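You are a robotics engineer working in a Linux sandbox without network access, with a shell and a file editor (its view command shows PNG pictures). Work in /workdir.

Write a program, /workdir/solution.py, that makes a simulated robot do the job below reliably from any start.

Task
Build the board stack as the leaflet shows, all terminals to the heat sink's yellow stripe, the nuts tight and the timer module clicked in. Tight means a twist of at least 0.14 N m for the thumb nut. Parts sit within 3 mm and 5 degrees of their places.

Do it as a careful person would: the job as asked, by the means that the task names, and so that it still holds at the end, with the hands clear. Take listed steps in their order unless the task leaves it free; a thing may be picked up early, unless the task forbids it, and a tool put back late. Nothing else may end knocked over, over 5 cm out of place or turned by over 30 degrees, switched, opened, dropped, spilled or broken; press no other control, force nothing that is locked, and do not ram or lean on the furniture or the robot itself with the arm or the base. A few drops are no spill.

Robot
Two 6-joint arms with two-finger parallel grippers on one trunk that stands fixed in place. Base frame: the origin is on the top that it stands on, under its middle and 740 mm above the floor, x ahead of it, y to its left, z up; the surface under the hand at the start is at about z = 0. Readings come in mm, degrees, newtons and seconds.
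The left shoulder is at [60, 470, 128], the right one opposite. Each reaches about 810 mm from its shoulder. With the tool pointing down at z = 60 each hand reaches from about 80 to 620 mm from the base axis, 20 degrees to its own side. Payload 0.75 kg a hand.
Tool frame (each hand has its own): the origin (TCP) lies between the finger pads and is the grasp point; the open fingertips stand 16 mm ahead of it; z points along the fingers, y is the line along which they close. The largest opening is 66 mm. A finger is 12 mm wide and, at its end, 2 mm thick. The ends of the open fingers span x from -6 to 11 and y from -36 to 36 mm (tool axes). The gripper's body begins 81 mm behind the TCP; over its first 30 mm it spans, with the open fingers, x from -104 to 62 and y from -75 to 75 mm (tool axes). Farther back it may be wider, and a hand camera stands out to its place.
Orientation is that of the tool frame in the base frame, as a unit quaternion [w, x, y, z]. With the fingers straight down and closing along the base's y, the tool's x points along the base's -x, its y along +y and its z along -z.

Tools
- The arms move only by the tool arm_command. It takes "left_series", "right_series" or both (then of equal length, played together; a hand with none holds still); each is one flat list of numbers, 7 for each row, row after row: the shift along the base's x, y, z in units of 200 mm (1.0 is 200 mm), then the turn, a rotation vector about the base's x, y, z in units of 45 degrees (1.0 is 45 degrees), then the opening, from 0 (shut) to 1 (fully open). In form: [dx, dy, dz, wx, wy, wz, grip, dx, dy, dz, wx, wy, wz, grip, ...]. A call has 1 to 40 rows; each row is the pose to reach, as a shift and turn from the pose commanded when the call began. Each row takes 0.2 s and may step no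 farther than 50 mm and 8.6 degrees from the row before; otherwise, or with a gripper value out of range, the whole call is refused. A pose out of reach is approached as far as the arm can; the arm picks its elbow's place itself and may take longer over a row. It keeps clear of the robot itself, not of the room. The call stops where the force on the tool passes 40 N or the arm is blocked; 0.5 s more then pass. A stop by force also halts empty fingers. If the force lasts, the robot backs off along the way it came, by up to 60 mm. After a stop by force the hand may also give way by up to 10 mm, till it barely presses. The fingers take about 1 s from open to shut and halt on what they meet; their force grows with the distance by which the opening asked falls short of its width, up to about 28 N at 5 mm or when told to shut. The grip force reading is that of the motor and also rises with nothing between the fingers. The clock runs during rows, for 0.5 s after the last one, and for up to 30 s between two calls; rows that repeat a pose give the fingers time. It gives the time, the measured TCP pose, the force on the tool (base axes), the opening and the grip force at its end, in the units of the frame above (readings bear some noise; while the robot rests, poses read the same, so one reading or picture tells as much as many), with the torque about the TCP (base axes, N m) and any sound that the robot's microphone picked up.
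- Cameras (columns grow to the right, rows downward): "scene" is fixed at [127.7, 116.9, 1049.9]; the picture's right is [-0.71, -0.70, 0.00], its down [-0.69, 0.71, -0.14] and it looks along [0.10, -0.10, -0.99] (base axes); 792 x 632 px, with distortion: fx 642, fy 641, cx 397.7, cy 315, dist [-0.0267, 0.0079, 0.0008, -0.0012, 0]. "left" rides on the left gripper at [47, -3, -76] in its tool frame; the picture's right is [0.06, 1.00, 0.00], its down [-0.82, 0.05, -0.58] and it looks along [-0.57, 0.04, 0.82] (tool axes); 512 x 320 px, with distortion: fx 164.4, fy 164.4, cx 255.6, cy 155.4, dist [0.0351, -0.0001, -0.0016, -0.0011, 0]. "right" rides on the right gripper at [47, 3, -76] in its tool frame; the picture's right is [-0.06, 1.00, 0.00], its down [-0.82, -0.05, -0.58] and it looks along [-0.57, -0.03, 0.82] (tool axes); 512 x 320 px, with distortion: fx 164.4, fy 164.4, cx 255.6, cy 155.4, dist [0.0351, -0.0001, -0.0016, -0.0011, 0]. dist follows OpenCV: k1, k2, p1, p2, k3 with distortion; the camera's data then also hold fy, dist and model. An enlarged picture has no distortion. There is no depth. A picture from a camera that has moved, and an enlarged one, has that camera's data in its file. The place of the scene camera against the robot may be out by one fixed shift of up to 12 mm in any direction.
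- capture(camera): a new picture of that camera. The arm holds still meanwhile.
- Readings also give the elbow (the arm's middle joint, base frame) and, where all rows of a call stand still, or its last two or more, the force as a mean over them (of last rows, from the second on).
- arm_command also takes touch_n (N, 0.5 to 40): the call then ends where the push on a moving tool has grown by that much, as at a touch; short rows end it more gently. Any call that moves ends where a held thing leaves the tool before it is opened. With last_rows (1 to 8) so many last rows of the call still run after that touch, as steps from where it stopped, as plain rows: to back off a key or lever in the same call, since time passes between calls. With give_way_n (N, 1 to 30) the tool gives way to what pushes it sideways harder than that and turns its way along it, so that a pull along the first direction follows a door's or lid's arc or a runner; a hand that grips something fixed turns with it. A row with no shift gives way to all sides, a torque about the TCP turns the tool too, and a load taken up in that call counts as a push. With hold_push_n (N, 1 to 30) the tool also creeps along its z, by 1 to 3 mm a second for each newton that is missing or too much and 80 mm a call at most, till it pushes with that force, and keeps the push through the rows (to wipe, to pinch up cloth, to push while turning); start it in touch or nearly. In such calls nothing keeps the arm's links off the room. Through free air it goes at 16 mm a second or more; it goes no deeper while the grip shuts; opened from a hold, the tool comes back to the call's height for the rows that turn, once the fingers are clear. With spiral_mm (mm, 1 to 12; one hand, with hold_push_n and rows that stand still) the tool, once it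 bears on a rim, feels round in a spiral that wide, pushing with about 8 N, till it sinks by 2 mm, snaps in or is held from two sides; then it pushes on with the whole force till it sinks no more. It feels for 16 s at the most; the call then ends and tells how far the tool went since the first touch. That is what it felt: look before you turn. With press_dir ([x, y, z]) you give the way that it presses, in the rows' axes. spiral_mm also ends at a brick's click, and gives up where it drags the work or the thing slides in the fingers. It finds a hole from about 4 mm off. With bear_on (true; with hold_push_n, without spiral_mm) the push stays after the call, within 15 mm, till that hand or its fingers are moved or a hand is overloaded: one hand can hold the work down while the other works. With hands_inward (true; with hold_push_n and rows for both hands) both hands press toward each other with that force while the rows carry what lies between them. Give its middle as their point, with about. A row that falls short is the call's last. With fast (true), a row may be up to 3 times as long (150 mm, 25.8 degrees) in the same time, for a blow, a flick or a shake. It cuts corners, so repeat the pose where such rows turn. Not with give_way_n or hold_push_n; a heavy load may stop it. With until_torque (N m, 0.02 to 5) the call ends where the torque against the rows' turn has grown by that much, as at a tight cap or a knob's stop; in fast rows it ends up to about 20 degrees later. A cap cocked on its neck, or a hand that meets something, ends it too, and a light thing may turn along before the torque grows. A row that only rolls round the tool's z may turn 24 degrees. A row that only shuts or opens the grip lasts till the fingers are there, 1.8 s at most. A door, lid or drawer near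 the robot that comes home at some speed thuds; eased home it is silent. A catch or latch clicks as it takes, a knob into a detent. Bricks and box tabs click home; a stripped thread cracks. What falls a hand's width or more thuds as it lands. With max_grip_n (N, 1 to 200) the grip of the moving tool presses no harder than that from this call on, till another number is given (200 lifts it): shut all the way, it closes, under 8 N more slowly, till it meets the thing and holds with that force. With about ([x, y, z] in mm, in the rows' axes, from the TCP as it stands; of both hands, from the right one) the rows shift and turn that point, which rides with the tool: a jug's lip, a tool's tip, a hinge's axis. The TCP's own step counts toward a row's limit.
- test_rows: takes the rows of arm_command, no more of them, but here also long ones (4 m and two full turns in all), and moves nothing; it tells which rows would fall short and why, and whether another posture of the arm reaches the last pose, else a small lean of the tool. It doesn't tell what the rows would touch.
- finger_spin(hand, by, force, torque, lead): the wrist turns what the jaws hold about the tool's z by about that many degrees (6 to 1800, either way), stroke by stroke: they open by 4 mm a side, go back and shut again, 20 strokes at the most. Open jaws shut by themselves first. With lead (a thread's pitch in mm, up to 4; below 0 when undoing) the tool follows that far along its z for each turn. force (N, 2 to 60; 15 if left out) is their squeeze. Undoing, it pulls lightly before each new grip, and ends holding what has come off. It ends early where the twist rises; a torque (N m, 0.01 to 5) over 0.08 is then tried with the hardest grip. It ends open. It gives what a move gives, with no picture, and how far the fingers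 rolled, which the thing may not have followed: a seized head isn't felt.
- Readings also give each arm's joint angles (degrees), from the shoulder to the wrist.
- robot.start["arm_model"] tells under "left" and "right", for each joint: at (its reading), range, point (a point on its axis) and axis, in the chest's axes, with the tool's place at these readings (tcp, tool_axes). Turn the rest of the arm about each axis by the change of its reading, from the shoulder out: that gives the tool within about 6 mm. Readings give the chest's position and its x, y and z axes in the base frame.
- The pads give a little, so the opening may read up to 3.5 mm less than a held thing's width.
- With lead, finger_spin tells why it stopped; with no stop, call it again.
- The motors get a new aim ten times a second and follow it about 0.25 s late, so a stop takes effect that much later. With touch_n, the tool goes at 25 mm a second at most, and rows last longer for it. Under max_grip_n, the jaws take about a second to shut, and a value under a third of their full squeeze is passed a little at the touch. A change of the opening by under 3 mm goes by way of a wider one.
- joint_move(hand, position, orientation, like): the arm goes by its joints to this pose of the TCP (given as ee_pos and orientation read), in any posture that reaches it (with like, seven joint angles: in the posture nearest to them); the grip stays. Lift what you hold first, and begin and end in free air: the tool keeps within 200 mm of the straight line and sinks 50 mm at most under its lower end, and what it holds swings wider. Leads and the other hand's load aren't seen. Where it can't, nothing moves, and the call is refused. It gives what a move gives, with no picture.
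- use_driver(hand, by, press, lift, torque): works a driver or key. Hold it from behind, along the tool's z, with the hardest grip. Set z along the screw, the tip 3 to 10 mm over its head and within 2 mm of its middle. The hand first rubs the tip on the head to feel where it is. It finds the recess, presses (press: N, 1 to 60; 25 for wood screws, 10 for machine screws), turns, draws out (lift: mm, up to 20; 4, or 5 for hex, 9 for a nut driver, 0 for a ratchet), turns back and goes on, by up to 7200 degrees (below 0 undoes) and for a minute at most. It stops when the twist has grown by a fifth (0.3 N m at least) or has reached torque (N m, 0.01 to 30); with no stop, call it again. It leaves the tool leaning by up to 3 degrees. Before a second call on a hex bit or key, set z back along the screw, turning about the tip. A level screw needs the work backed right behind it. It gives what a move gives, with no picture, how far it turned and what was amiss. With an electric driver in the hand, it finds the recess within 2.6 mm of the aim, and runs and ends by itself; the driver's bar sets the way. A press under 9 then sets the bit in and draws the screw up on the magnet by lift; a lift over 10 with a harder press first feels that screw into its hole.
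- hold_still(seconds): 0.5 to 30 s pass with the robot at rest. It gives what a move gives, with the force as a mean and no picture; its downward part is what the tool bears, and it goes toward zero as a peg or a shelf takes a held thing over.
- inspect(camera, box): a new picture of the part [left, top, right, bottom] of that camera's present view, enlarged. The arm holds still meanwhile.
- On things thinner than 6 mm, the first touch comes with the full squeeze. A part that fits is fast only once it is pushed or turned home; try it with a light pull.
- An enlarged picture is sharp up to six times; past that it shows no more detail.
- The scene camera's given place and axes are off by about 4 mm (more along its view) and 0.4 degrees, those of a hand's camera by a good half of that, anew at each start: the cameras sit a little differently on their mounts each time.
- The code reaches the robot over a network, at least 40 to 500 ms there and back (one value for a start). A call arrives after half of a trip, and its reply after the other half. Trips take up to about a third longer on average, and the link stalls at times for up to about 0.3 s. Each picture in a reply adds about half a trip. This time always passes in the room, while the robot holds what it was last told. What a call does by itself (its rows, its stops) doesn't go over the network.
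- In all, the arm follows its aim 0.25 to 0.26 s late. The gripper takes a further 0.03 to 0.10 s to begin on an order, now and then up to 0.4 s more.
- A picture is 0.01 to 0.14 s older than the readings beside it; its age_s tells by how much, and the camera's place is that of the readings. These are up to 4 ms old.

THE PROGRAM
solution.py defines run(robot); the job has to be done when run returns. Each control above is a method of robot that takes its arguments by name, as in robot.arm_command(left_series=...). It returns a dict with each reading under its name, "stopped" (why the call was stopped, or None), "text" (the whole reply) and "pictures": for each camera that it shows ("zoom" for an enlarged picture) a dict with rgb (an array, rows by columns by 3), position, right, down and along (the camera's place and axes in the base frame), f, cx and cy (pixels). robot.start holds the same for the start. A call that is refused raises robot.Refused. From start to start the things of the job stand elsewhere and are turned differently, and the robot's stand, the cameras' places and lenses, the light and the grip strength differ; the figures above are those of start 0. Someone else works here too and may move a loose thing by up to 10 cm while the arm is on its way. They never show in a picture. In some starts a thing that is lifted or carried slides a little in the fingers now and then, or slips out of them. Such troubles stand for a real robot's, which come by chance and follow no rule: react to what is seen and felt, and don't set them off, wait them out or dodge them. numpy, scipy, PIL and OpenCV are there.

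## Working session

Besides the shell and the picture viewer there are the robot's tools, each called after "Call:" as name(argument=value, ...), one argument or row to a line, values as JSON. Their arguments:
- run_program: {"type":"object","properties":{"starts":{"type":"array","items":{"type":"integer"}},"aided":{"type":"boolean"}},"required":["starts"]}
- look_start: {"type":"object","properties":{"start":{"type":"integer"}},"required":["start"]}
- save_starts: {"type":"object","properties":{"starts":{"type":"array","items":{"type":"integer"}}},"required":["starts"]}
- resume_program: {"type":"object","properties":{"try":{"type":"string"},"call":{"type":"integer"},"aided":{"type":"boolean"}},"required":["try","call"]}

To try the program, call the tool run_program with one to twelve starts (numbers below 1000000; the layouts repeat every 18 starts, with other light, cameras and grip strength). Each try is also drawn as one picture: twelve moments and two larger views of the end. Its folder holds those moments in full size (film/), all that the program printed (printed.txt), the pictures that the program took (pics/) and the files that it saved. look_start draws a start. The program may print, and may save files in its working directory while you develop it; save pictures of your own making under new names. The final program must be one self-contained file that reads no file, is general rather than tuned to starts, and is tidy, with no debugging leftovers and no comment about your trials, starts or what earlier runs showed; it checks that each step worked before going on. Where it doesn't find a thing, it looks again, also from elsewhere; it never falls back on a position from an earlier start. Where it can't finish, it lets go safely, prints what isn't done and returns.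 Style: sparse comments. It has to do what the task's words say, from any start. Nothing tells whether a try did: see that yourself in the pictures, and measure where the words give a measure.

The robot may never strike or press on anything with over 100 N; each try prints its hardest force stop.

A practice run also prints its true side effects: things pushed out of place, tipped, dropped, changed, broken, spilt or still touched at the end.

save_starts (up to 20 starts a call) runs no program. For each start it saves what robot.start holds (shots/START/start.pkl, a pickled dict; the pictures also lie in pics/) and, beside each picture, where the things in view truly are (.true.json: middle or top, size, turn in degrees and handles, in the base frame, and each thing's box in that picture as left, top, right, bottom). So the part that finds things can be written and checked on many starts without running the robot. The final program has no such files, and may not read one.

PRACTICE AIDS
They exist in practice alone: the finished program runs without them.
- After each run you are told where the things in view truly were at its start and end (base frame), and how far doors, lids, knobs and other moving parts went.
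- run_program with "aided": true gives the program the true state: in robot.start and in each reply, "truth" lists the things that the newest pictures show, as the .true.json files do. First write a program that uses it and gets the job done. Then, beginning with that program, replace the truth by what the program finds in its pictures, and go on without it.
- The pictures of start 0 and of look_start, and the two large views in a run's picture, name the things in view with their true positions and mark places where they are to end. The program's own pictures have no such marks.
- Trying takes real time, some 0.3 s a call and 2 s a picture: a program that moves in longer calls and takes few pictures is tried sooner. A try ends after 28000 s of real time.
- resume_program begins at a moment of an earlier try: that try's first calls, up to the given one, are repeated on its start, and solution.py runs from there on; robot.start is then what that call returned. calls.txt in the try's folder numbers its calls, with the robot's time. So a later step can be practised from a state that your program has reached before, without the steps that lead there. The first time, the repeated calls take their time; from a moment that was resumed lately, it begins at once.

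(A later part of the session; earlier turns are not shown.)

```bash
cd /workdir && cat src/60_job.py
```

```text
# ---------------------------------------------------------------- the job

class Job:
    def __init__(self, robot):
        self.robot = robot
        self.arms = [Arm(robot, hand) for hand in HANDS]
        self.world = self.planner = self.busy = self.focus = self.searching = self.last_try = self.overview = None
        self.clicked = False

    # ------------------------------------------------------------ getting about

    def move(self, arm, goal, opening=None):
        """Goes to goal round all known things, slowly where they are near, and sets the fingers' opening."""
        opening = arm.opening if opening is None else opening
        arm.bend()
        if opening < arm.opening - 3:
            arm.grip(opening)
        qs, rooms = self.world.route(arm, goal)
        steps = [offset(arm.chain.tool(a), arm.chain.tool(b)) for a, b in zip(qs[1:], qs)]
        paces = np.clip(2.5 * np.minimum(rooms[1:], rooms[:-1]), 12, 32 if arm.held else 60)
        s = np.cumsum([0] + [max(norm(x[:3]), 260 * norm(x[3:]), 0.01) / pace for x, pace in zip(steps, paces)])
        at = s[-1] * (1 - np.cos(np.linspace(0, np.pi, min(int(s[-1]) + 4, 36))[1:])) / 2
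        arm.keep_free(arm.play(arm.leading(np.array([np.interp(at, s, q) for q in qs.T]).T), fast=True))
        arm.arrive(goal)
        if opening > arm.opening:
            arm.grip(opening)

    def park(self, arm):
        R = turn(EZ, -12 * SIDE[arm.hand])
        self.move(arm, pose(arm.chain.shoulder * (1, 1, 0) + R @ (250, 0, 210), R @ DOWN))

    def clear_away(self):
        if self.busy:
            self.park(self.busy)
        self.busy = None

    def travel(self, arm, goal, opening=None):
        """Moves the arm to goal, with the other one out of its way."""
        if self.busy is not arm:
            self.clear_away()
        self.busy = arm
        self.move(arm, goal, opening)

    @staticmethod
    def raised(arm, by):
        return arm.within_reach(shifted(arm.T, by * EZ))

    @staticmethod
    def aimed(arm, eye, target, yaw, share=1.0):
        """The tool's pose with the camera at eye, leant by a share of the way towards the target."""
        R = turn(EZ, yaw) @ DOWN
        R = rot(share * rotvec(swing(R @ unit((-0.17, 0, 1)), unit(target - eye)))) @ R
        return pose(eye - R @ arm.mount[:3, 3], R)

    # ------------------------------------------------------------ looking

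    def scene_colours(self, reply=None):
        picture = straightened((reply or self.robot.capture(camera="scene"))["pictures"]["scene"])
        view = View(picture, camera_pose(picture))
        return Colours(view, table_colour([view]))

    def glimpses(self):
        """Views from all the cameras, with the hands moved from place to place."""
        for x, y in ((280, 280), (200, 120), (300, 150)):
            for arm in self.arms:
                arm.glide(arm.within_reach(pose((x, SIDE[arm.hand] * y, 260), DOWN)), 30)
                yield Colours(arm.look(TABLE), arm.table)
            yield self.scene_colours()

    def prepare(self):
        pictures = {hand: straightened(self.robot.start["pictures"][hand]) for hand in HANDS}
        seen, first = [self.scene_colours(self.robot.start)], [arm.q for arm in self.arms]
        for arm in self.arms:
            view = View(pictures[arm.hand], arm.T @ arm.mount, arm.blockers())
            arm.table = table_colour([view])
            seen.append(Colours(view, arm.table))
        sink = next((T for T in map(find_sink, itertools.chain(seen, self.glimpses())) if T is not None), None)
        if sink is None:
            raise Lost("the heat sink was not found")
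        self.world = World(sink, [arm.chain.shoulder for arm in self.arms])
        self.world.leaflet = pose(sink[:3, 3] + 120 * EX, turn(EY, LEAFLET_LEAN))
        self.planner = Planner(self.world, self.arms)
        self.busy, self.focus = self.arms[1], sink[:3, 3]
        for arm in self.arms:
            if not arm.find_fingers():
                self.park(arm)
                arm.find_fingers()
            self.persist(self.calibrate, arm)
        self.world.base = pose(np.mean([arm.model.x[6:9] for arm in self.arms], 0))
        self.clear_away()
        seen = [self.scene_view()]
        for arm, q in zip(self.arms, first):
            T = arm.model.tool(q)
            view = View(pictures[arm.hand], T @ arm.mount, [(fingers_shape(FULL_OPENING), T, 1)])
            seen.append(Colours(view, arm.table))
        self.world.leaflet = find_leaflet(seen, sink)

    def scene_view(self):
        """The scene camera's view, lined up with the heat sink."""
        colours, world = self.scene_colours(), self.world
        view = colours.view
        fit = Fit([view], SINK, world.sink, (8, 8, 8, 0.3, 0.3, 0.3), 4, view.slide(SINK, world.sink, 16))
        if fit.share > 0.5:
            view.T = shifted(view.T, world.sink[:3, 3] - fit.T[:3, 3])
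        return colours

    def survey(self):
        """Looks over the bench from above with the arms out of the way."""
        with contextlib.suppress(Trouble):
            self.clear_away()
        self.overview = self.scene_view()
        self.world.take_in(self.overview)

    def find_fallen(self, kind):
        """Looks at what has turned up since the last survey, from the focus on, till a part of this kind shows."""
        world, before = self.world, self.overview
        self.survey()
        for arm in self.arms if kind.is_board else ():
            self.look_round(arm, arm.T[:3, 3] * (1, 1, 0) + 80 * EX, 200)
        view, news = self.overview.view, filter(world.on_bench, self.overview.newcomers(before, kind))
        for p in sorted(news, key=lambda p: norm(p - self.focus))[:3]:
            p = view.at_height(view.project(p), world.landing(view, p)[2] + kind.foot + 2)
            for distance in (280, 360) if kind.is_board else (170, 220):
                with contextlib.suppress(Trouble):
                    arm, T = self.vantage(p, distance)
                    self.travel(arm, T, FULL_OPENING)
                    world.parts = [other for other in world.parts if other.kind is not kind or norm(other.p - p) > 18]
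                    world.parts.append(Part(kind, pose(p)))
                    self.examine(arm, world.parts[-1], 25)
                    self.last_try = None
                    return

    def look_round(self, arm, p, reach):
        """Looks at the table within reach of p; gives the view's colours and the parts that it shows."""
        fixed = [(shape, T, 0.5) for shape, T, _ in self.world.fixed()[:2]]
        ring = [p + turn(EZ, a) @ (reach, 0, 0) for a in range(0, 360, 30)]
        colours = Colours(arm.look(ring, fixed), arm.table)
        shown = self.world.take_in(colours)
        self.world.forget_boards(colours.view, shown)
        return colours, shown

    def vantage(self, p, distance):
        """The arm and its tool's pose for a look down on the table at p."""
        best = 25, None, None
        slants = (0, -0.45, 0.45)
        for x, y, yaw, arm in itertools.product(slants, slants, range(0, 360, 60), self.arms):
            T = self.aimed(arm, p + distance * unit((x, y, 1)), p, yaw)
            cost = arm.strain(T) + 6 * (x * x + y * y) + (arm is not self.busy) + 0.3 * arm.roll_to(T)
            if cost < best[0]:
                best = min(best, (cost + self.world.crowding(T, FULL_OPENING), arm, T), key=lambda option: option[0])
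        if best[1] is None:
            raise Trouble("the place is out of sight")
        return best[1:]

    def search(self):
        """Looks over the bench from above, then patch by patch from near the focus on. After each look,
        gives the doubt that a part may have by now to be worth a try."""
        world, last = self.world, self.focus
        for shift, doubt in ((0, 15), (PATCH / 2, 35)):
            self.survey()
            yield doubt
            patches = self.focus + grid_points(*[np.arange(-7, 8) * PATCH + shift] * 2)
            patches = patches[np.any([world.open_table(patches + d) for d in around((0, 0, 0), (60, 60, 0))], 0)]
            while len(patches):
                nearest = np.argmin(norm(patches - self.focus, axis=1) + 0.5 * norm(patches - last, axis=1))
                last, patches = patches[nearest], np.delete(patches, nearest, 0)
                with contextlib.suppress(Trouble):
                    arm, T = self.vantage(last, 380)
                    self.travel(arm, T, FULL_OPENING)
                    self.look_round(arm, last, 0.73 * PATCH)
                yield doubt

    def examine(self, arm, part, reach):
        """Fits the part's pose; where it has gone, gives the part of its kind that turned up nearby."""
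        world, kind, before = self.world, part.kind, part.T if part.fitted else None
        colours, shown = self.look_round(arm, part.p, kind.radius + reach)
        fit = again = None if before is None else refit(colours.view, kind, before, 3, 2 if kind.is_board else 0.4)
        if not fit or fit.share < 0.9:
            other = fit_part(colours, kind, part.T)
            fit = other if not fit or other and other.score > 1.3 * fit.score else fit
        world.parts = [p for p in world.parts if p is not part]
        needed = 0.55 + 0.07 * kind.is_round if part in shown or fit is again else 0.68 + 0.1 * kind.is_round
        if fit and fit.share > needed and not world.mounted(fit.T):
            part.T, part.fitted = fit.T, True
            world.parts = [part] + [p for p in world.parts if p.fitted or not part.covers(p)]
            return colours
        world.mistakes.append((kind, part.p))
        if part not in shown:
            self.move(arm, self.raised(arm, max(part.p[2] + 150 - arm.T[2, 3], 0)), FULL_OPENING)
            self.look_round(arm, part.p, 130)
        raise Mistake(f"the {kind.name} was not where it was expected")

    def sight_sink(self, arm, doubt):
        """Looks at the heat sink, which may seem doubt mm off, and learns from it where the hand is."""
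        world = self.world
        arm.wait(0.5)
        view = arm.look(apply(world.sink, np.vstack([around((0, 0, 0), (100 + doubt, 55 + doubt, 0)),
                                                     around((0, 0, STUD_TOP), (66 + doubt, 25 + doubt, 0))])),
                        [(world.stack, world.sink, 1.5)])
        fit = fit_sink(view, world.sink, doubt)
        if fit.share > 0.7 and fit.count > 60:
            arm.model.learn(arm.q, fit, world.sink)
            return True
        return False

    def calibrate(self, arm):
        side, centre, sightings = SIDE[arm.hand], self.world.sink[:3, 3], 0
        for eye, roll in 3 * (((-40, 90, 300), 0), ((-50, 30, 250), -100), ((-20, 60, 270), 70), ((-60, 270, 330), 0)):
            yaw = side * roll + heading(centre - arm.chain.shoulder) * (roll != 0)
            eye = centre + np.multiply(eye, (1, side, 1))
            self.travel(arm, arm.within_reach(self.aimed(arm, eye, centre, yaw, 0.7)))
            sightings += self.sight_sink(arm, (50, 24, 14, 12)[sightings])
            if sightings == 4:
                return
        raise Trouble("the heat sink was not made out from the hand")

    # ------------------------------------------------------------ picking up

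    def choose(self, kind, goal):
        """The loose part of this kind that is handiest for the goal."""
        def cost(part):
            far = [[max(norm((p - arm.chain.shoulder)[:2]) - 470, 0) / 45 for p in (part.p, goal[:3, 3])]
                   for arm in self.arms]
            lying, in_the_way = part.T[2, 2] < 0.8, part.fitted and self.world.headroom(part.p[None]) > 0
            return self.world.doubt(part) + min(np.square(far).sum(1).min(), 14) + 6 * lying - 20 * in_the_way

        for doubt in itertools.chain([15], self.searching):
            if any(p.kind is kind and self.world.doubt(p) < doubt for p in self.world.parts):
                break
        parts = [p for p in self.world.parts if p.kind is kind]
        if not parts:
            raise Lost(f"no {kind.name} was found")
        return min(parts, key=cost)

    def plan(self, part, goal, colours=None):
        def clutter(tool, gap):
            apart = [norm(offset(tool, bad) / (30, 30, 30, 0.5, 0.5, 0.5)) for bad in part.bad_holds]
            cost = 14 * np.exp(-np.square(apart)).sum() + self.world.overhang(tool)
            if not colours:
                return cost
            X = apply(tool, FINGERTIP + grid_points((-6, 0, 6), np.outer((-1, 1), (gap / 2 - 2, gap / 2 + 3))))
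            return cost + np.nansum(colours.share(colours.dark, X) * np.clip((17 - X[:, 2]) / 8, 0, 1)) / 3

        move = self.planner.best(part, goal, clutter)
        if move.cost > 90 and (part.fitted or not move.arm):
            raise Trouble(f"the {part.kind.name} cannot be reached")
        return move

    def pick_up(self, part, goal):
        """Takes the part with a hold that suits its goal, or else a stop on the way there."""
        kind, move = part.kind, self.plan(part, goal)
        for _ in range(3):
            arm = move.arm
            back = (75 if kind.is_board else 55) * unit(EZ - move.pick[:3, 2])
            self.travel(arm, self.world.hover(arm, shifted(move.pick, back)), FULL_OPENING)
            colours = self.examine(arm, part, 38)
            move = self.plan(part, goal, colours)
            if move.arm is arm:
                break
        opening, T = min(move.width + kind.room, FULL_OPENING), part.T
        arm, way = move.arm, unit(EZ - move.pick[2, 1] * move.pick[:3, 1])
        part.bad_holds.append(move.pick)
        self.travel(arm, shifted(move.pick, 27 * way), opening)
        arm.settle(shifted(move.pick, 25 * way))
        self.examine(arm, part, 12)
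        if norm(part.p - T[:3, 3]) > 8 or abs(part.T[:3, 2] @ T[:3, 2]) < 0.97:
            raise Mistake(f"the {kind.name} has moved")
        pick = shifted(move.pick, part.p - T[:3, 3]) if kind.is_round else part.T @ inv(T) @ move.pick
        arm.descend(shifted(pick, way))
        for higher in (0, 1, 2.5):
            if arm.reach(shifted(pick, higher * way), (2.2, 2.2, 2.5)) > 2:
                raise Trouble(f"the fingers did not get round the {kind.name}")
            arm.grip(0)
            if arm.gap < move.width + 2.5:
                break
            arm.grip(opening)
        if not -4.5 < arm.gap - move.width < 2.5:
            raise Trouble(f"the fingers missed the {kind.name}")
        part.bad_holds.pop()
        self.world.parts.remove(part)
        part.grip = apply(inv(part.T) @ pick, PADS) if kind.is_board else kind.grip
        part.home, part.T, part.width = part.T, inv(arm.T) @ part.T, min(move.width, *kind.widths)
        part.T[1, 3] -= apply(part.T, part.grip)[1]
        arm.held = part
        overlap = 8 - arm.zone_gap(apply(part.home, kind.hull)).min()
        if overlap > 0:
            arm.glide(shifted(arm.T, 1.3 * overlap * unit((arm.T[:3, 3] - arm.chain.shoulder) * (1, 1, 0)) + 5 * EZ), 8)
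        arm.glide(self.raised(arm, max(45, self.world.headroom(apply(part.home, kind.hull)))))
< truncated lines 289-294 >
...y(arm.T @ part.T, kind.hull * (1 + 7 / kind.radius)))
        view.blockers = [view.blockers[0], (SINK, self.world.sink, 0.5)]
        pivot, fit = arm.T @ pose(apply(part.T, part.grip)), refit(view, kind, arm.T @ part.T, 3)
        for doubt, swings in ((3, (-5, 5, -11, 11)), (8, (0, -10, 10, -20, 20, -30, 30)), (3, (0, -5, 5))):
            fits = [refit(view, kind, pivot @ pose(R=turn(EY, a)) @ inv(pivot) @ fit.T, doubt, 5) for a in swings]
            best = max(fit, *fits, key=lambda f: f.score * (1.15 if f is fit else 1))
            if best is fit and fit.share > 0.8:
                break
            fit = best
        if fit.share < 0.55:
            raise Trouble(f"the {kind.name} does not sit right in the fingers")
        part.T = inv(arm.T) @ fit.T

    def let_go(self, arm, room, height):
        arm.held = None
        if arm.gap > 2:  # fingers shut on nothing would sweep things aside as they open
            arm.grip(min(arm.gap + room, FULL_OPENING))
        clear = arm.within_reach(shifted(arm.T, (height - arm.T[2, 3]) * EZ))
        if not arm.glide(clear, 20):
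            arm.arrive(clear)
        if arm.T[2, 3] < height - 9:
            arm.glide(clear)

    @staticmethod
    def lay_flat(arm, board):
        """Tips a board that stands on an edge onto its back: it slides down a finger, or swings between the pads."""
        pads, pinched = arm.T @ pose(PADS), arm.gap < 30
        edge = min(apply(board.T, board.kind.hull), key=lambda p: p[2])
        fall, rise, path = rotvec(swing(board.T[:3, 2], EZ)), rotvec(swing(pads[:3, 2], -EZ)), []
        for k in np.linspace(0, 1, 21)[1:]:
            x, y, z = edge + rot(k * fall) @ (pads[:3, 3] - edge)
            path.append(pose((x, y, max(z, 28 if pinched else 12)), rot(k * k * rise) @ pads[:3, :3]) @ pose(-PADS))
        if pinched:
            arm.play([arm.q] * 6, np.linspace(arm.gap + 4, FULL_OPENING, 6))
        arm.play([arm.model.angles(T) for T in path])
        board.T = pose(edge, rot(fall)) @ shifted(board.T, -edge)

    def set_down(self, arm, rest):
        """Lays the held part down in the given pose, to take it anew."""
        part = arm.held
        self.travel(arm, arm.within_reach(shifted(rest, 30 * EZ) @ inv(part.T)))
        with contextlib.suppress(Trouble):
            self.check_hold(arm)
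        arm.line_up(shifted(rest, 12 * EZ) @ inv(part.T), 2)
        arm.glide(shifted(rest, -EZ) @ inv(part.T), 4)
        part.T, arm.held = arm.T @ part.T, None
        if part.kind.is_board and 0 < rest[2, 2] < 0.9:
            self.lay_flat(arm, part)
        self.let_go(arm, 14, arm.T[2, 3] + 35)
        self.world.parts.append(part)

    # ------------------------------------------------------------ building

    def pinpoint(self, arm, kind, goal):
        """The goal, corrected by a close look at the socket or at a stud."""
        arm.wait(0.5)
        if kind is TIMER:
            board = goal @ inv(TIMER_SEAT)
            fit = refit(arm.look(apply(board, BLUE.hull * 1.05), [(SINK, self.world.sink, 0)]), BLUE, board, 2)
            return fit.T @ TIMER_SEAT if fit.share > 0.6 else goal
        tips = apply(self.world.sink, [(x, y, STUD_TOP) for x, y in STUDS])
        tips = tips[norm((tips - goal[:3, 3])[:, :2], axis=1) < kind.radius]
        view = arm.look(np.vstack([around(tip, 10) for tip in tips]))
        starts, reach = ([centred(view, PAD, tips[0], 4)], 0.8) if kind is NUT else (tips, 3)
        shifts = [shift for shift in [centred(view, STUD_TIP, p, reach) for p in starts] - tips if shift.any()]
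        return shifted(goal, np.median(shifts, 0)) if shifts else goal

    def approaches(self, arm, tool, goal, entry):
        """Try after try, brings the held part to rest just over its way in, entry mm over its goal,
        and gives the tool's pose with the part at the goal."""
        part, kind = arm.held, arm.held.kind
        over = arm.within_reach(shifted(tool, (entry + (42 if kind is NUT else 32)) * EZ))
        self.travel(arm, over)
        for attempt, aside in enumerate((0, 0, EX, -EX, EY, -EY)):
            self.check_hold(arm)
            place = self.pinpoint(arm, kind, goal) if attempt or kind in (NUT, TIMER) else goal
            if kind.is_round:
                R = tool[:3, :3] @ part.T[:3, :3]
                place = pose(place[:3, 3], swing(R[:, 2] * np.sign(R[2, 2]), EZ) @ R)
            end = shifted(place, aside) @ inv(part.T)
            planned, needed = (self.planner.awkwardness(arm, T, entry + 8, arm.gap + 12) for T in (tool, end))
            if kind is NUT:
                askew = needed == np.inf or abs(part.p[0] - 3) > 3.2 or angle(part.T[:3, 2], -EZ) > 6
            else:
                askew = needed > planned + 10 and angle(end[:3, 2], tool[:3, 2]) > 5
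            if askew:
                raise Trouble(f"the {kind.name} sits askew in the fingers")
            arm.line_up(shifted(end, (entry + 9) * EZ), 0.9 if kind is SPACER else 0.65)
            yield end
            arm.glide(over)
        raise Trouble(f"the {kind.name} would not go on")

    def stack_up(self, arm, tool, goal):
        part = arm.held
        entry = STUD_TOP + part.kind.foot - goal[2, 3]
        for end in self.approaches(arm, tool, goal, entry):
            arm.glide(shifted(end, (entry - 7) * EZ), 4)
            if arm.T[2, 3] < end[2, 3] + entry - 3.5:
                arm.glide(shifted(end, EZ), 10, touch_n=12)
            for _ in range(2):
                if arm.T[2, 3] > end[2, 3] + 6:
                    arm.seek(6, 2.5)
            if arm.T[2, 3] < end[2, 3] + 6:
                if part.kind.is_board:
                    return
                self.check_hold(arm)
                if norm(offset(arm.T @ part.T, goal)[:3] * (1, 1, 0.2)) < 3.5:
                    return

    def nut_seating(self, arm, stud):
        """How far the held nut has come down on the stud, and how far it is off its axis."""
        try:
            self.check_hold(arm)
        except Trouble:
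            return 0, np.inf
        arm.wait(0.5)
        p = apply(arm.T, arm.held.p)
        depth = STUD_TOP + NUT.foot - p[2]
        if depth < -4:
            raise Trouble("something is on the stud")
        return depth, norm(p[:2] - stud[:2])

    def start_nut(self, arm, tool, goal):
        """Sets the nut on its stud's chamfer and turns it, bearing on it, so that the thread takes it."""
        q, entry = arm.model.angles(tool), STUD_TOP + NUT.foot - goal[2, 3]
        q[5] = arm.chain.limits[5, 0] + np.radians(38)
        tool = arm.model.tool(q)
        tool = shifted(tool, goal[:3, 3] - apply(tool, arm.held.p + 3 * EX))
        for attempt, end in enumerate(self.approaches(arm, tool, goal, entry)):
            stud = apply(end, arm.held.p)
            arm.glide(shifted(end, (entry - 3.5) * EZ), 4)
            depth, aside = self.nut_seating(arm, stud)
            seated = depth > (0.35 if aside < 2 else 0.75) and aside < 4.5
            turned = 300 if seated or attempt > 1 else 0
            if turned:
                arm.spin(turned)
                depth, aside = self.nut_seating(arm, stud)
                if depth > 0.75 and aside < 4.5 or seated and aside < 2.5:
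                    return
            # Turn back before lifting: a nut that the thread has caught would take the heat sink along.
            arm.relax()
            arm.spin(-turned - 30)
            arm.glide(self.raised(arm, 12), 6)

    def tighten(self, goal):
        """Runs a started nut down and twists it tight."""
        def cost(wrench):
            poses = [shifted(wrench.at(a), rise * EZ) for a in range(-50, 51, 20) for rise in (0, 27)]
            return (wrench.arm is not self.busy) + max(wrench.arm.strain(T) + self.world.crowding(T, 30) for T in poses)

        wrench = min((Wrench(arm, goal, flip) for arm in self.arms for flip in (0, 180)), key=cost)
        arm, over = wrench.arm, shifted(wrench.at(Wrench.REACH), 27 * EZ)
        self.travel(arm, over, 34)
        arm.wait(0.5)
        nut = self.confirm(arm, NUT, goal, (6, 0))
        wrench.axis[:2, 3] = nut[:2, 3]
        wrench.engage()
        wrench.run_down(min(nut[2, 3] - goal[2, 3], 6) / PITCH)
        tight = wrench.make_tight()
        self.let_go(arm, 8, over[2, 3])
        if self.confirm(arm, NUT, goal, (0, 3))[2, 3] > goal[2, 3] + 2.5 or not tight:
            raise Trouble("the thumb nut is not tight")

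    def plug_in(self, arm, tool, goal):
        for end in self.approaches(arm, tool, goal, 6):
            arm.sounds.clear()
            arm.glide(shifted(end, EZ), 3)
            arm.seek(20, 3)
            self.clicked = "snap" in str(arm.sounds) or "click" in str(arm.sounds)
            if self.clicked:
                return
            self.check_hold(arm)
            if norm(offset(arm.T @ arm.held.T, goal)[:3]) < 4.8:
                return

    def press_home(self, goal):
        """Presses on the timer with shut fingers, unless it has clicked already."""
        if self.clicked:
            return
        tools = [goal @ pose(TIMER.top * EZ, turn(EZ, yaw) @ DOWN) @ pose(-FINGERTIP) for yaw in range(0, 360, 45)]
        arm, tool = min(itertools.product(self.arms, tools), key=lambda pair: self.planner.awkwardness(*pair, 25, 40))
        self.travel(arm, shifted(tool, 25 * EZ), 8)
        arm.line_up(shifted(tool, 15 * EZ), 1.5)
        arm.sounds.clear()
        arm.glide(tool, 4)
        arm.bear_down(28, 15)
        self.clicked = "snap" in str(arm.sounds) or "click" in str(arm.sounds)
        arm.glide(shifted(tool, 25 * EZ))
        arm.grip(40)
        if self.confirm(arm, TIMER, goal)[2, 3] > goal[2, 3] + 1 and not self.clicked:
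            raise Trouble("the timer module has not clicked in")

    def confirm(self, arm, kind, goal, rises=(0,)):
        """The pose of the part at its goal, or risen from it by so much."""
        blockers = [(SINK, self.world.sink, 0), (self.world.stack, self.world.sink, -0.5)]
        view = arm.look(apply(goal, kind.hull * (1 + 12 / kind.radius)), blockers)
        fit = max((refit(view, kind, shifted(goal, rise * EZ), 2) for rise in rises), key=lambda f: f.share)
        if len(rises) > 1:
            fit = Fit([view], kind.shape, fit.T, (12, 12, 12, 2, 2, 4), 0.7)
        x, y, z = fit.T[:3, 3] - goal[:3, 3]
        seen = fit.share > (0.78 if kind is NUT else 0.66) and fit.count > 24
        near = np.hypot(x, y) < 4.5 and -5 < z < max(rises) + 4
        if not (seen and near and Colours(view, arm.table).matches(kind, fit.T)):
            raise Trouble(f"the {kind.name} is not in its place")
        return fit.T

    def in_place(self, kind, goal):
        """Looks whether the last try left the part at its goal, from where the hand is and from elsewhere."""
        arm, put, self.last_try = self.last_try.arm, self.last_try.put, None
        poses = [arm.within_reach(pose((*put[:2, 3], STUD_TOP + height), turn(EZ, roll) @ put[:3, :3]))
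                 for height, roll in ((50, 0), (80, 70), (80, -70))]
        for T in [None] * int(norm((arm.T - poses[0])[:3, 3]) < 35) + [T for T in poses if arm.strain(T) < np.inf]:
            with contextlib.suppress(Trouble):
                if T is not None:
                    self.travel(arm, T, FULL_OPENING)
                self.confirm(arm, kind, goal, {NUT: (6,), TIMER: (0, 3)}.get(kind, (0,)))
                return True
        return False

    def fetch(self, kind, goal):
        """Gets a loose part of this kind to the goal."""
        if self.last_try and self.in_place(kind, goal):
            return
        part = self.choose(kind, goal)
        if kind.is_board and part.fitted and norm(apply(part.T - goal, kind.hull), axis=1).max() < 4.5:
            return
        part.tries += 1
        for _ in range(4):
            move = self.pick_up(part, goal)
            if not move.stopover:
                break
            self.set_down(move.arm, at_rest(kind, move.put @ part.T))
        else:
            raise Trouble(f"the {kind.name} cannot be brought to its place")
        self.last_try = move
        {NUT: self.start_nut, TIMER: self.plug_in}.get(kind, self.stack_up)(move.arm, move.put, goal)
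        self.let_go(move.arm, 12, max(STUD_TOP, move.arm.T[2, 3]) + 34)
        if not self.in_place(kind, goal):
            raise Slip(kind)

    def recover(self, trouble):
        """Frees the hand and lifts it; after a slip, looks where the part has gone."""
        arm = self.busy
        if arm is None or isinstance(trouble, Mistake):
            return
        arm.wait(1)
        height = max(arm.T[2, 3] + max(10, self.world.headroom(around(arm.T[:3, 3], 25))), 70)
        if arm.held:
            arm.glide(shifted(arm.T, (height - arm.T[2, 3]) * EZ))
            self.set_down(arm, self.planner.refuge(arm))
        elif arm.T[2, 3] < 170:
            self.let_go(arm, 12, height)
        if isinstance(trouble, Slip):
            self.focus, self.searching = arm.T[:3, 3] * (1, 1, 0), self.search()
            self.find_fallen(trouble.kind)

    def persist(self, step, *arguments):
        """Does the step, and again after a trouble, a few times."""
        troubles, last = 0, None
        while True:
            try:
                if last:
                    self.recover(last)
                return step(*arguments)
            except (Trouble, self.robot.Refused) as trouble:
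                troubles, last = troubles + (0.25 if isinstance(trouble, Mistake) else 1), trouble
                if troubles > 5:
                    raise

    def install(self, kind, at):
        goal, self.searching = self.world.sink @ pose(at), self.search()
        self.survey()
        self.persist(self.fetch, kind, goal)
        self.world.add_to_stack(kind, at)
        if kind in (NUT, TIMER):
            self.persist(self.tighten if kind is NUT else self.press_home, goal)
        else:
            self.sight_sink(self.busy, 4)

    def withdraw(self, finished):
        """Lays down what is held and takes the hands away."""
        for _ in range(3):
                if not finished:
                    self.recover(None)
                return self.clear_away()


def steps():
    """The leaflet's steps: each part's kind and its place on the heat sink."""
    z = STANDOFF_TOP
    for board, small in ((TAN, SPACER), (GREEN, SPACER), (BLUE, NUT)):
        z += PCB
        yield board, (0, 0, z)
        for x, y in STUDS:
            yield small, (x, y, z + small.foot)
        z += SPACER_LENGTH * (small is SPACER)
    yield TIMER, (0, SOCKET_Y, z + TIMER_SEAT[2, 3])


def run(robot):
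    job, todo = Job(robot), list(steps())
    try:
        job.prepare()
        while todo:
            job.install(*todo[0])
            del todo[0]
    except Exception as reason:
        print(f"Stopped, as {reason}. Not done: {', '.join(kind.name for kind, _ in todo)}.")
    job.withdraw(not todo)
```

```bash
cd /workdir && cat src/50_world.py; cat dev/sab2.py; cat tmp/d2.sh
```

```text
# ---------------------------------------------------------------- the workplace

class World:
    """What is known of the table: the fixed things, the stack so far and the loose parts."""

    def __init__(self, sink, shoulders):
        self.sink, self.stack, self.leaflet = sink, Shape(), None
        self.stands, self.base = stands_shape(shoulders), pose()
        self.parts, self.mistakes, self.loose_boards = [], [], [TAN, GREEN, BLUE]
        self.bare = np.zeros(len(TABLE), bool)

    def fixed(self):
        """Shapes with their poses and the distance to keep from them."""
        return [(SINK, self.sink, 2), (self.stack, self.sink, 2), (LEAFLET, self.leaflet, 14),
                (self.stands, self.base, 12), (WALL, self.sink, 25)]

    def add_to_stack(self, kind, at):
        self.stack.include(kind.shape, at)
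        if kind.is_board:
            self.loose_boards.remove(kind)
            self.parts = [p for p in self.parts if p.kind is not kind]

    def possible(self, view, X):
        """Whether something seen at these points can be a loose part."""
        hidden = [shape.hides(apply(inv(T), X), apply(inv(T), view.T[:3, 3]), 0) for shape, T, _ in self.fixed()]
        return self.open_table(X) & ~np.any(hidden, 0)

    def on_bench(self, X):
        return (np.abs(apply(inv(self.sink), X)[..., :2]) + 25 < BENCH_HALF).all(-1)

    def open_table(self, X):
        back, aside, _ = apply(inv(self.leaflet), X).T
        return self.on_bench(X) & ((back < -12) | (np.abs(aside) > 212 + back / 5))

    def take_in(self, colours):
        """Brings the loose parts up to date with a view; gives those that it shows."""
        view, shown = colours.view, []
        bare = colours.share(colours.bare, TABLE)
        self.bare = np.where(np.isnan(bare), self.bare, bare == 1)
        self.parts = [p for p in self.parts if p.fitted or not (p.kind.is_board and colours.bare_under(p))]
        for new in colours.parts(self.loose_boards, lambda X: self.possible(view, X)):
            same = [p for p in self.parts if p.kind is new.kind and p not in shown]
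            apart = [norm(view.at_height(view.project(new.p), p.p[2]) - p.p) for p in same]
            if same and min(apart) < (45 if new.kind.is_board else 18):
                old = same[np.argmin(apart)]
                if not old.fitted or min(apart) > (16 if new.kind.is_board else 6):
                    old.T, old.fitted = new.T, False
                new = old
            elif not any(p.kind.radius > new.kind.radius and p.hides(new.p, view) for p in self.parts):
                self.parts.append(new)
            else:
                continue
            shown.append(new)
        self.parts = [p for p in self.parts if p.fitted or p in shown or not any(other.covers(p) for other in shown)]
        return shown

    def forget_boards(self, view, shown):
        """Drops the boards guessed at that the view would show whole, but does not."""
        self.parts = [p for p in self.parts if p.fitted or p in shown
                      or not (p.kind.is_board and view.shows(apply(p.T, p.kind.hull)).all())]

    def mounted(self, T):
        """Whether a part at T is one of the stack, or sits on a stud."""
        p = apply(inv(self.sink), T[:3, 3])
        return self.stack.depth(p[None])[0] < 2 or norm(STUDS - p[:2], axis=1).min() < 5

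    def landing(self, view, p):
        """Where the view's line of sight to the table at p first comes down on something."""
        X = np.array([view.at_height(view.project(p), z) for z in range(120, 0, -3)])
        things = [(SINK, self.sink), (self.stack, self.sink)]
        things += [(part.kind.shape, part.T) for part in self.parts if part.kind.is_board]
        touches = np.any([shape.depth(apply(inv(T), X)) < 1.5 for shape, T in things], 0)
        return X[touches.argmax()] if touches.any() else p

    def doubt(self, part):
        wrong = sum(kind is part.kind and norm((p - part.p)[:2]) < 15 for kind, p in self.mistakes)
        return 6 * part.tries + (0 if part.fitted else 1 + 20 * wrong)

    def gaps(self, tool, balls, but=None):
        """How far the tool's balls are from each thing nearby, with the distance wanted."""
        balls = np.c_[apply(tool, balls[:, :3]), balls[:, 3]]
        near = [p for p in self.parts if p is not but
                and (norm(balls[:, :3] - p.p, axis=1) - balls[:, 3]).min() < p.kind.radius + 20]
        things = self.fixed() + [(p.kind.shape, p.T, 5) for p in near]
        gaps = [((shape.depth(apply(inv(T), balls[:, :3])) - balls[:, 3]).min(), wanted) for shape, T, wanted in things]
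        bulky = balls[:, 3] > 12
        return np.array(gaps + [((balls[bulky, 2] - balls[bulky, 3]).min(), 22)])

    def crowding(self, T, gap, but=None):
        """A cost for the gripper being near other things."""
        have, wanted = self.gaps(T, gripper_balls(round(gap)), but).T
        return (6 * np.clip(1 - have / wanted, 0, 1) ** 2 + 6 * np.maximum(-have, 0)).sum()

    def overhang(self, T):
        """A cost for the gripper's body being low over a place that is not known to be bare."""
        balls = gripper_balls(FULL_OPENING)
        X = apply(T, balls[:, :3])
        low = X[(balls[:, 3] > 12) & (X[:, 2] - balls[:, 3] < 34)]
        if not len(low):
            return 0
        return min((~self.bare[norm((TABLE - low.mean(0))[:, :2], axis=1) < 40]).sum() / 4, 7)

    def headroom(self, X):
        """How far these points must rise to clear the studs, if they are over the heat sink."""
        over = SINK.depth(apply(inv(self.sink), X * (1, 1, 0))) < 5
        return STUD_TOP + 20 - X[:, 2].min() if over.any() else 0

    def hover(self, arm, T):
        """The nearest pose at or over T that is in reach and has room for the open fingers."""
        def room(over):
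            return min(self.gaps(over, gripper_balls(FULL_OPENING))[:, 0].min(), 12)

        best = max((arm.within_reach(shifted(T, rise * EZ)) for rise in range(0, 120, 10)), key=room)
        if room(best) < -4:
            raise Trouble("there is no room for the hand")
        return best

    def route(self, arm, goal):
        """Joint angles along an arc to goal that keeps clear of everything known, and the room at each."""
        balls = gripper_balls(round(arm.gap))
        if arm.held:
            balls = np.vstack([balls, np.c_[apply(arm.held.T, arm.held.kind.hull), np.zeros(len(arm.held.kind.hull))]])

        def room(T):
            X = apply(T, balls[:, :3])
            to_stand = min(arm.zone_room(T), arm.zone_gap(X[2:]).min())
            return np.array([self.gaps(T, balls)[:, 0].min(), X[:, 2].min(), to_stand])

        start, q = arm.T, arm.model.angles(goal)
        distance = norm(goal[:3, 3] - start[:3, 3])
        length = max(distance, 230 * np.abs(q - arm.q).max())
        s = np.linspace(0, 1, int(length / 22) + 4)
        swung = np.array([arm.model.tool(arm.q + k * (q - arm.q)) for k in s])
        growth = distance * np.array([0.3, 1.0, 0.3])
        needed = np.minimum(room(start) + np.outer(s, growth), room(goal) + np.outer(1 - s, growth))
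        needed = np.minimum(needed - 2, (22, 64, 30))
        line = start[:3, 3] + np.outer(s, goal[:3, 3] - start[:3, 3])
        inward = unit((arm.chain.shoulder - line) * (1, 1, 0))
        best = -np.inf, None, None
        least_rise = min(norm((goal - start)[:2, 3]) / 4, 35) * (line[:, 2].min() < 180)
        bulges = itertools.product(least_rise + np.array([0, 30, 70, 120]), (0, 40, 100, 180, -30, -70), (0, 50, 110))
        for rise, pull, ahead in sorted(bulges, key=norm):
            X, pull = (line, pull) if pull >= 0 else (swung[:, :3, 3], pull + 30)
            X = X + (rise * EZ + pull * inward + ahead * EX) * np.sqrt(4 * s * (1 - s))[:, None]
            path = [pose(p, T[:3, :3]) for p, T in zip(X, swung)]
            qs = np.array([arm.model.angles(T) for T in path])
            if np.abs(np.diff(qs, axis=0)).max() > 0.8 or qs[1:, 2].min() < 0.3:
                continue
            if min(map(arm.chain.room, qs)) < min(3, arm.chain.room(arm.q), arm.chain.room(q)) - 0.5:
                continue
            rooms = np.array([room(T) for T in path])
            spare = (rooms - needed).min()
            if spare > best[0]:
                best = spare, qs, rooms[:, 0]
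            if spare >= 0:
                break
        if best[0] < -14:
            raise Trouble("there is no free way for the arm")
        return best[1:]

    def free_spots(self, kind, yaws):
        """Spots on the table with room for such a part, and for each at which of the yaws there is."""
        half, reach = (38, 55) if kind.is_board else (0, kind.radius + 24)
        X = TABLE.reshape(-1, len(np.unique(TABLE[:, 0])), 3)
        bare = cv2.medianBlur(self.bare.reshape(X.shape[:2]).astype(np.uint8), 3)
        clear = (cv2.distanceTransform(np.pad(bare, 1), cv2.DIST_L2, 3)[1:-1, 1:-1] * CELL > reach) & (X[..., 0] > 20)
        for shape, T in [f[:2] for f in self.fixed()] + [(p.kind.shape, p.T) for p in self.parts]:
            clear[clear] = shape.depth(apply(inv(T), X[clear])) > reach
        ends = np.round([turn(EZ, yaw)[1::-1, 0] * half / CELL for yaw in yaws]).astype(int)
        free = np.dstack([clear & np.roll(clear, end, (0, 1)) & np.roll(clear, -end, (0, 1)) for end in ends])[::4, ::4]
        return X[::4, ::4][free.any(2)], free[free.any(2)]


def grasp(kind, T, spin, lean):
    """The tool's pose on a part at T: spun about the part's axis, leaning about the line of closing."""
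    R = T[:3, :3] @ turn(EZ, spin) @ turn(EY, lean) @ DOWN
    point = kind.grip * (1, 1, np.cos(np.radians(lean))) if kind is SPACER else kind.grip
    point = point + kind.is_board * 0.06 * abs(lean) * EZ
    tool = pose(apply(T, point) - R @ PADS, R)
    floor = apply(T, kind.hull)[:, 2].min() + 2
    return shifted(tool, EZ * max(floor - apply(tool, around(FINGERTIP, (5, 0, 0)))[:, 2].min(), 0))


def other_holds(part):
    """Holds for a part that lies badly: an extra cost, the tool's pose, the width, and the part's pose
    at its new place. A round part is taken by its ends. A board is taken off its middle, by the edge
    that stands up or, if it lies upside down, by its sides."""
    kind = part.kind
    if kind.is_round and abs(part.T[2, 2]) < 0.3:
        across = pose(part.p - 3 * EZ, turn(EZ, heading(part.T[:3, 2]) + 90))
        for spin, lean in itertools.product((0, 180), range(-30, 31, 10)):
            yield (lean / 16) ** 2, grasp(kind, across, spin, lean), kind.foot + kind.top, shifted(part.T, -part.p)
    fitting = SOCKET_TOP if kind is BLUE else 15.3
    for side, spin in itertools.product((-1, 1), (0, 180)) if kind.is_board else ():
        for extra, point, roll, leans, width, rest in (
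                (0, (32 * side, -1.3, 10), 0, (0, 20, 35), 50.6, pose()),
                (0, (0, -20, 4.75), 90, (0, 25), 13.9, pose(14 * EY, turn(EX, -60))),
                (0, (0, 16, (fitting - PCB) / 2), -90, (0, 25), fitting + PCB, pose(-14 * EY, turn(EX, 60))),
                (0, (50 * side, 0, 1), 180, (45, 35), 58, pose(-52 * side * EX, turn(EY, -75 * side))),
                (20, (15 * side, 0, 1), 180, (0, 25), 58, pose(R=turn(EX, 180)))):
            for rank, lean in enumerate(leans):
                hold = pose(point, turn(EX, roll) @ turn(EY, lean * side) @ turn(EZ, spin) @ DOWN) @ pose(-PADS)
                yield extra + 2 * rank, part.T @ hold, width, rest


def at_rest(kind, T):
    """The pose nearest to T in which a part rests on the table; a steep board only stands on its edge."""
    R = T[:3, :3]
    if kind.is_round and abs(R[2, 2]) < 0.7:
        R = swing(R[:, 2], unit(R[:, 2] * (1, 1, 0))) @ R
    elif not kind.is_board or abs(R[2, 2]) > 0.75:
        up = R[:, 2 if kind.is_board else np.abs(R[2]).argmax()]
        R = swing(up * np.sign(up[2]), EZ) @ R
    return pose((*T[:2, 3], -(kind.hull @ R[2]).min()), R)


def equivalent_poses(kind, T):
    """The poses that a part at T cannot be told from; a round part lying down gets a level y axis."""
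    if kind.is_round and abs(T[2, 2]) < 0.8:
        y = unit(np.cross(EZ, T[:3, 2]))
        T = pose(T[:3, 3], np.c_[np.cross(y, T[:3, 2]), y, T[:3, 2]])
    return [T, T @ pose(R=turn(EY, 180))] if kind is SPACER else [T]


class Move:
    """A way to carry a part: the arm and its tool's pose at either end."""

    def __init__(self, cost=np.inf, arm=None, pick=None, put=None, width=0, stopover=False):
        self.cost, self.arm, self.pick, self.put, self.width, self.stopover = cost, arm, pick, put, width, stopover

    def __lt__(self, other):
        return self.cost < other.cost


class Planner:
    def __init__(self, world, arms):
        self.world, self.arms = world, arms

    def awkwardness(self, arm, tool, rise, gap, but=None):
        """A cost for working with the tool at this pose, and so far above it."""
        high = shifted(tool, rise * EZ)
        cost = max(arm.strain(tool), arm.strain(high))
        if cost < np.inf:
            cost += self.world.crowding(tool, gap, but) + self.world.crowding(high, gap, but) / 2
        return cost

    def holds(self, arm, part, T, lean, rise):
        """For each spin with which the arm can hold the part at T and lift it by rise: cost, spin, tool pose."""
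        kind, found = part.kind, []
        gap = min(kind.widths[1] + kind.room, FULL_OPENING)
        for spin in kind.spins:
            tool = grasp(kind, T, spin, lean)
            if tool[2, 2] < -0.4 and abs(tool[2, 1]) < (0.2 if kind.is_round else 0.5):
                found.append((self.awkwardness(arm, tool, rise, gap, part), spin, tool))
        return [hold for hold in found if hold[0] < np.inf]

    def direct(self, part, T, goal, clutter=lambda tool, gap: 0):
        """The best way to bring the part from T to goal in one grasp."""
        kind, best = part.kind, Move()
        on_stack = goal[2, 3] > SINK_TOP
        rise = max(STUD_TOP + kind.foot - goal[2, 3], 6) + 8 if on_stack else 20
        tilts = [angle(P[:3, 2], EZ) for P in (T, goal)]
        middle = 45 * round(sum(min(t, 180 - t) if kind is SPACER else t for t in tilts) / 90)
        leans = [middle + d for d in ((0, 10, -10, 20, -20) if middle else (0, 10, 20, 30))]
        screwed = kind is NUT and on_stack
        if screwed:
            leans = [0]
        for lean, sign, arm in itertools.product(leans, (1, -1), self.arms):
            base = ((lean - middle) / 16) ** 2
            if kind is SPACER:  # seen end on, its tilt in the fingers cannot be measured
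                base += (max(22 - angle(turn(EY, sign * lean) @ DOWN @ (arm.mount[:3, 3] - FINGERTIP), EZ), 0) / 6) ** 2
            if base + 1 >= best.cost or (lean, sign) == (0, -1):
                continue
            picks = [hold for P in equivalent_poses(kind, T) for hold in self.holds(arm, part, P, sign * lean, 30)]
            puts = self.holds(arm, part, goal, sign * lean, rise) if picks else []
            rolls = [arm.chain.limits[5, 0] if screwed else arm.model.angles(tool)[5] for _, _, tool in puts]
            for first, spin, pick in picks:
                width, roll = kind.width(turn(EZ, spin)[:, 1]), arm.model.angles(pick)[5]
                first += base + clutter(pick, width + kind.room) + 0.4 * abs(roll - arm.q[5])
                for (second, end_spin, put), end_roll in zip(puts, rolls):
                    cost = first + second + 0.3 * abs(end_roll - roll)
                    if cost < best.cost and (kind.is_round or spin == end_spin):
                        best = Move(cost, arm, pick, put, width)
        return best

    def handy_places(self, kind, giver, taker, step=30):
        """Free places, turned by steps, where one arm can lay a part down and the other, or the same, can take it."""
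        yaws = np.arange(0, 360, step)
        spots, free = self.world.free_spots(kind, yaws)
        there, back = (norm((spots - arm.chain.shoulder)[:, :2], axis=1) for arm in (giver, taker))
        cost = (np.maximum(there - 480, 0) / 70) ** 2 + (np.maximum(np.abs(back - 410) - 50, 0) / 40) ** 2
        cost += (norm(spots - self.world.sink[:3, 3], axis=1) / 450) ** 6 - 2 * free.mean(1)
        for shape, T, _ in self.world.fixed():
            cost += (np.maximum(110 - shape.depth(apply(inv(T), spots + 20 * EZ)), 0) / 50) ** 2
        for _ in range(5 if kind.is_board else 3):
            if np.isfinite(cost).any():
                best = cost.argmin()
                cost[norm(spots - spots[best], axis=1) < 70] = np.inf
                yield from (pose(spots[best], turn(EZ, yaw)) for yaw in yaws[free[best]])

    def stopovers(self, part, goal):
        """Poses on the table that bring the part nearer to its goal, or more upright."""
        kind = part.kind
        if part.T[2, 2] < -0.7 and kind is not SPACER:
            R, step = turn(EY, 90), 30
        else:
            R, step = np.eye(3), 360 if kind.is_round else 45
        giver, taker = (min(self.arms, key=lambda arm: norm(arm.chain.shoulder - p)) for p in (part.p, goal[:3, 3]))
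        return [at_rest(kind, place @ pose(R=R)) for place in self.handy_places(kind, giver, taker, step)]

    def into_the_open(self, part, clutter):
        """The best way to take a part that lies badly, and set it down where it can be taken as usual."""
        kind, best = part.kind, Move()
        for arm in self.arms:
            places = list(self.handy_places(kind, arm, arm))
            for extra, pick, width, rest in other_holds(part):
                gap = min(width + kind.room, FULL_OPENING)
                if pick[2, 2] > -0.5 or apply(pick, around(FINGERTIP, (5, gap / 2, 0)))[:, 2].min() < 0:
                    continue
                cost = 25 + extra + self.awkwardness(arm, pick, 30, gap, part) + clutter(pick, gap)
                for place in places if cost < best.cost else ():
                    put = at_rest(kind, place @ rest) @ inv(part.T) @ pick
                    onward = self.awkwardness(arm, put, 30, gap) + arm.model.angles(put)[5] ** 4 / 8
                    best = min(best, Move(cost + onward, arm, pick, put, width, True))
        return best

    def refuge(self, arm):
        """The handiest pose in which to lay the held part down again."""
        part = arm.held
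        R = (arm.T @ part.T)[:3, :3]
        tilted = pose(R=turn(EZ, -heading(R[:, 0])) @ R)
        rests = [at_rest(part.kind, place @ tilted) for place in self.handy_places(part.kind, arm, arm)]
        return min([part.home, *rests], key=lambda T: self.awkwardness(arm, T @ inv(part.T), 30, arm.gap + 14)
                   + 0.4 * arm.roll_to(T @ inv(part.T)) + 3 * (T is part.home))

    def best(self, part, goal, clutter):
        if part.kind.is_board and part.T[2, 2] < 0.25:
            return self.into_the_open(part, clutter)
        best = self.direct(part, part.T, goal, clutter)
        for stop in self.stopovers(part, goal) if best.cost > 16 else ():
            move = self.direct(part, part.T, stop, clutter)
            if move.cost + 10 < best.cost:
                onward = goal if stop[2, 2] > 0.7 else pose((*stop[:2, 3], part.kind.foot))
                move.cost += 10 + self.direct(part, stop, onward).cost
                move.stopover = True
                best = min(best, move)
        return min(best, self.into_the_open(part, clutter)) if best.cost > 25 else best


def run(robot):
    import traceback
    job = Job(Spy(robot))
    try:
        try:
            job.prepare()
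            rng = np.random.default_rng(int(abs(job.world.sink[0, 3]) * 1000))
            kind = (TAN, GREEN, BLUE)[rng.integers(3)]
            goal = job.world.sink @ pose((0, 0, 34.2))
            job.searching = job.search(); job.survey()
            def take(once=False):
                part = job.choose(kind, goal); part.tries += 1
                for _ in range(4):
                    move = job.pick_up(part, goal)
                    if not move.stopover or once and move.width < 30: return move
                    job.set_down(move.arm, at_rest(kind, move.put @ part.T))
                raise Trouble('loop')
            def forget(arm):
                job.world.parts = [p for p in job.world.parts if p.kind is not kind]
                job.recover(Slip(kind))
            arm = job.persist(take).arm
            tools = [job.world.sink @ pose((0, 0, 88), turn(EX, roll) @ turn(EZ, flip)) @ inv(arm.held.T) for flip in [rng.choice([0, 180])] for roll in (58, -58)]
            tool = min(tools, key=lambda T: arm.strain(T) + job.world.crowding(T, 60) / 5)
            say('SABOTAGE studs', kind.name, float(arm.strain(tool)), float(job.world.crowding(tool, 60)))
            job.travel(arm, shifted(tool, 45 * EZ)); arm.glide(tool, 8)
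            arm.held = None; arm.grip(66); arm.glide(shifted(arm.T, -30 * arm.T[:3, 2]), 10); arm.glide(shifted(arm.T, 60 * EZ), 10)
            forget(arm)
            for roll in (103, 135)[:1 + (rng.random() < 0.6)]:
                move = job.persist(take, True); arm = move.arm
                if move.width > 30: break
                side = np.sign(arm.held.grip[1])
                rests = [pose((*p[:2, 3], -(kind.hull * (1, 1, 0) @ turn(EX, side * roll)[2]).min() + 4 * (roll > 110)), p[:3, :3] @ turn(EX, side * roll)) for p in job.planner.handy_places(kind, arm, arm)]
                rest = min(rests, key=lambda T: job.planner.awkwardness(arm, T @ inv(arm.held.T), 30, 66) + 3 * rng.random())
                say('SABOTAGE set', roll, side)
                tool = rest @ inv(arm.held.T)
                job.travel(arm, shifted(tool, 30 * EZ)); arm.glide(tool, 6); arm.held = None
                arm.grip(66); arm.glide(shifted(arm.T, -40 * arm.T[:3, 2] * (1, 1, 1 if roll < 110 else 0)), 6); arm.glide(shifted(arm.T, 50 * EZ))
                forget(arm)
            else:
                job.persist(take)
            say('DONE all')
        except (Trouble, Lost) as e:
            say('FAILED', repr(e)); print('FAILED', repr(e))
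    except Exception as e:
        say(traceback.format_exc()[-1200:])
        print(repr(e))
    finally:
        finish(job)
for d in runs/$1_*; do echo == $d; grep -E "SABOT|TROUBLE|FAILED|DONE|STOPPED|SOUND|examined|plan|NONE|Error" $d/say.txt | awk '/SABOT/{f=1} f' | sed -E 's/ +/ /g; s/\[ /[/g; s/stacking board //; s/^ ?[0-9.]+ //; s/([0-9])\.[0-9]? /\1 /g' | awk '{k=$2} k=="plan" && l=="plan" {next} {l=k; print}' | cut -c1-${2:-150}; done
```

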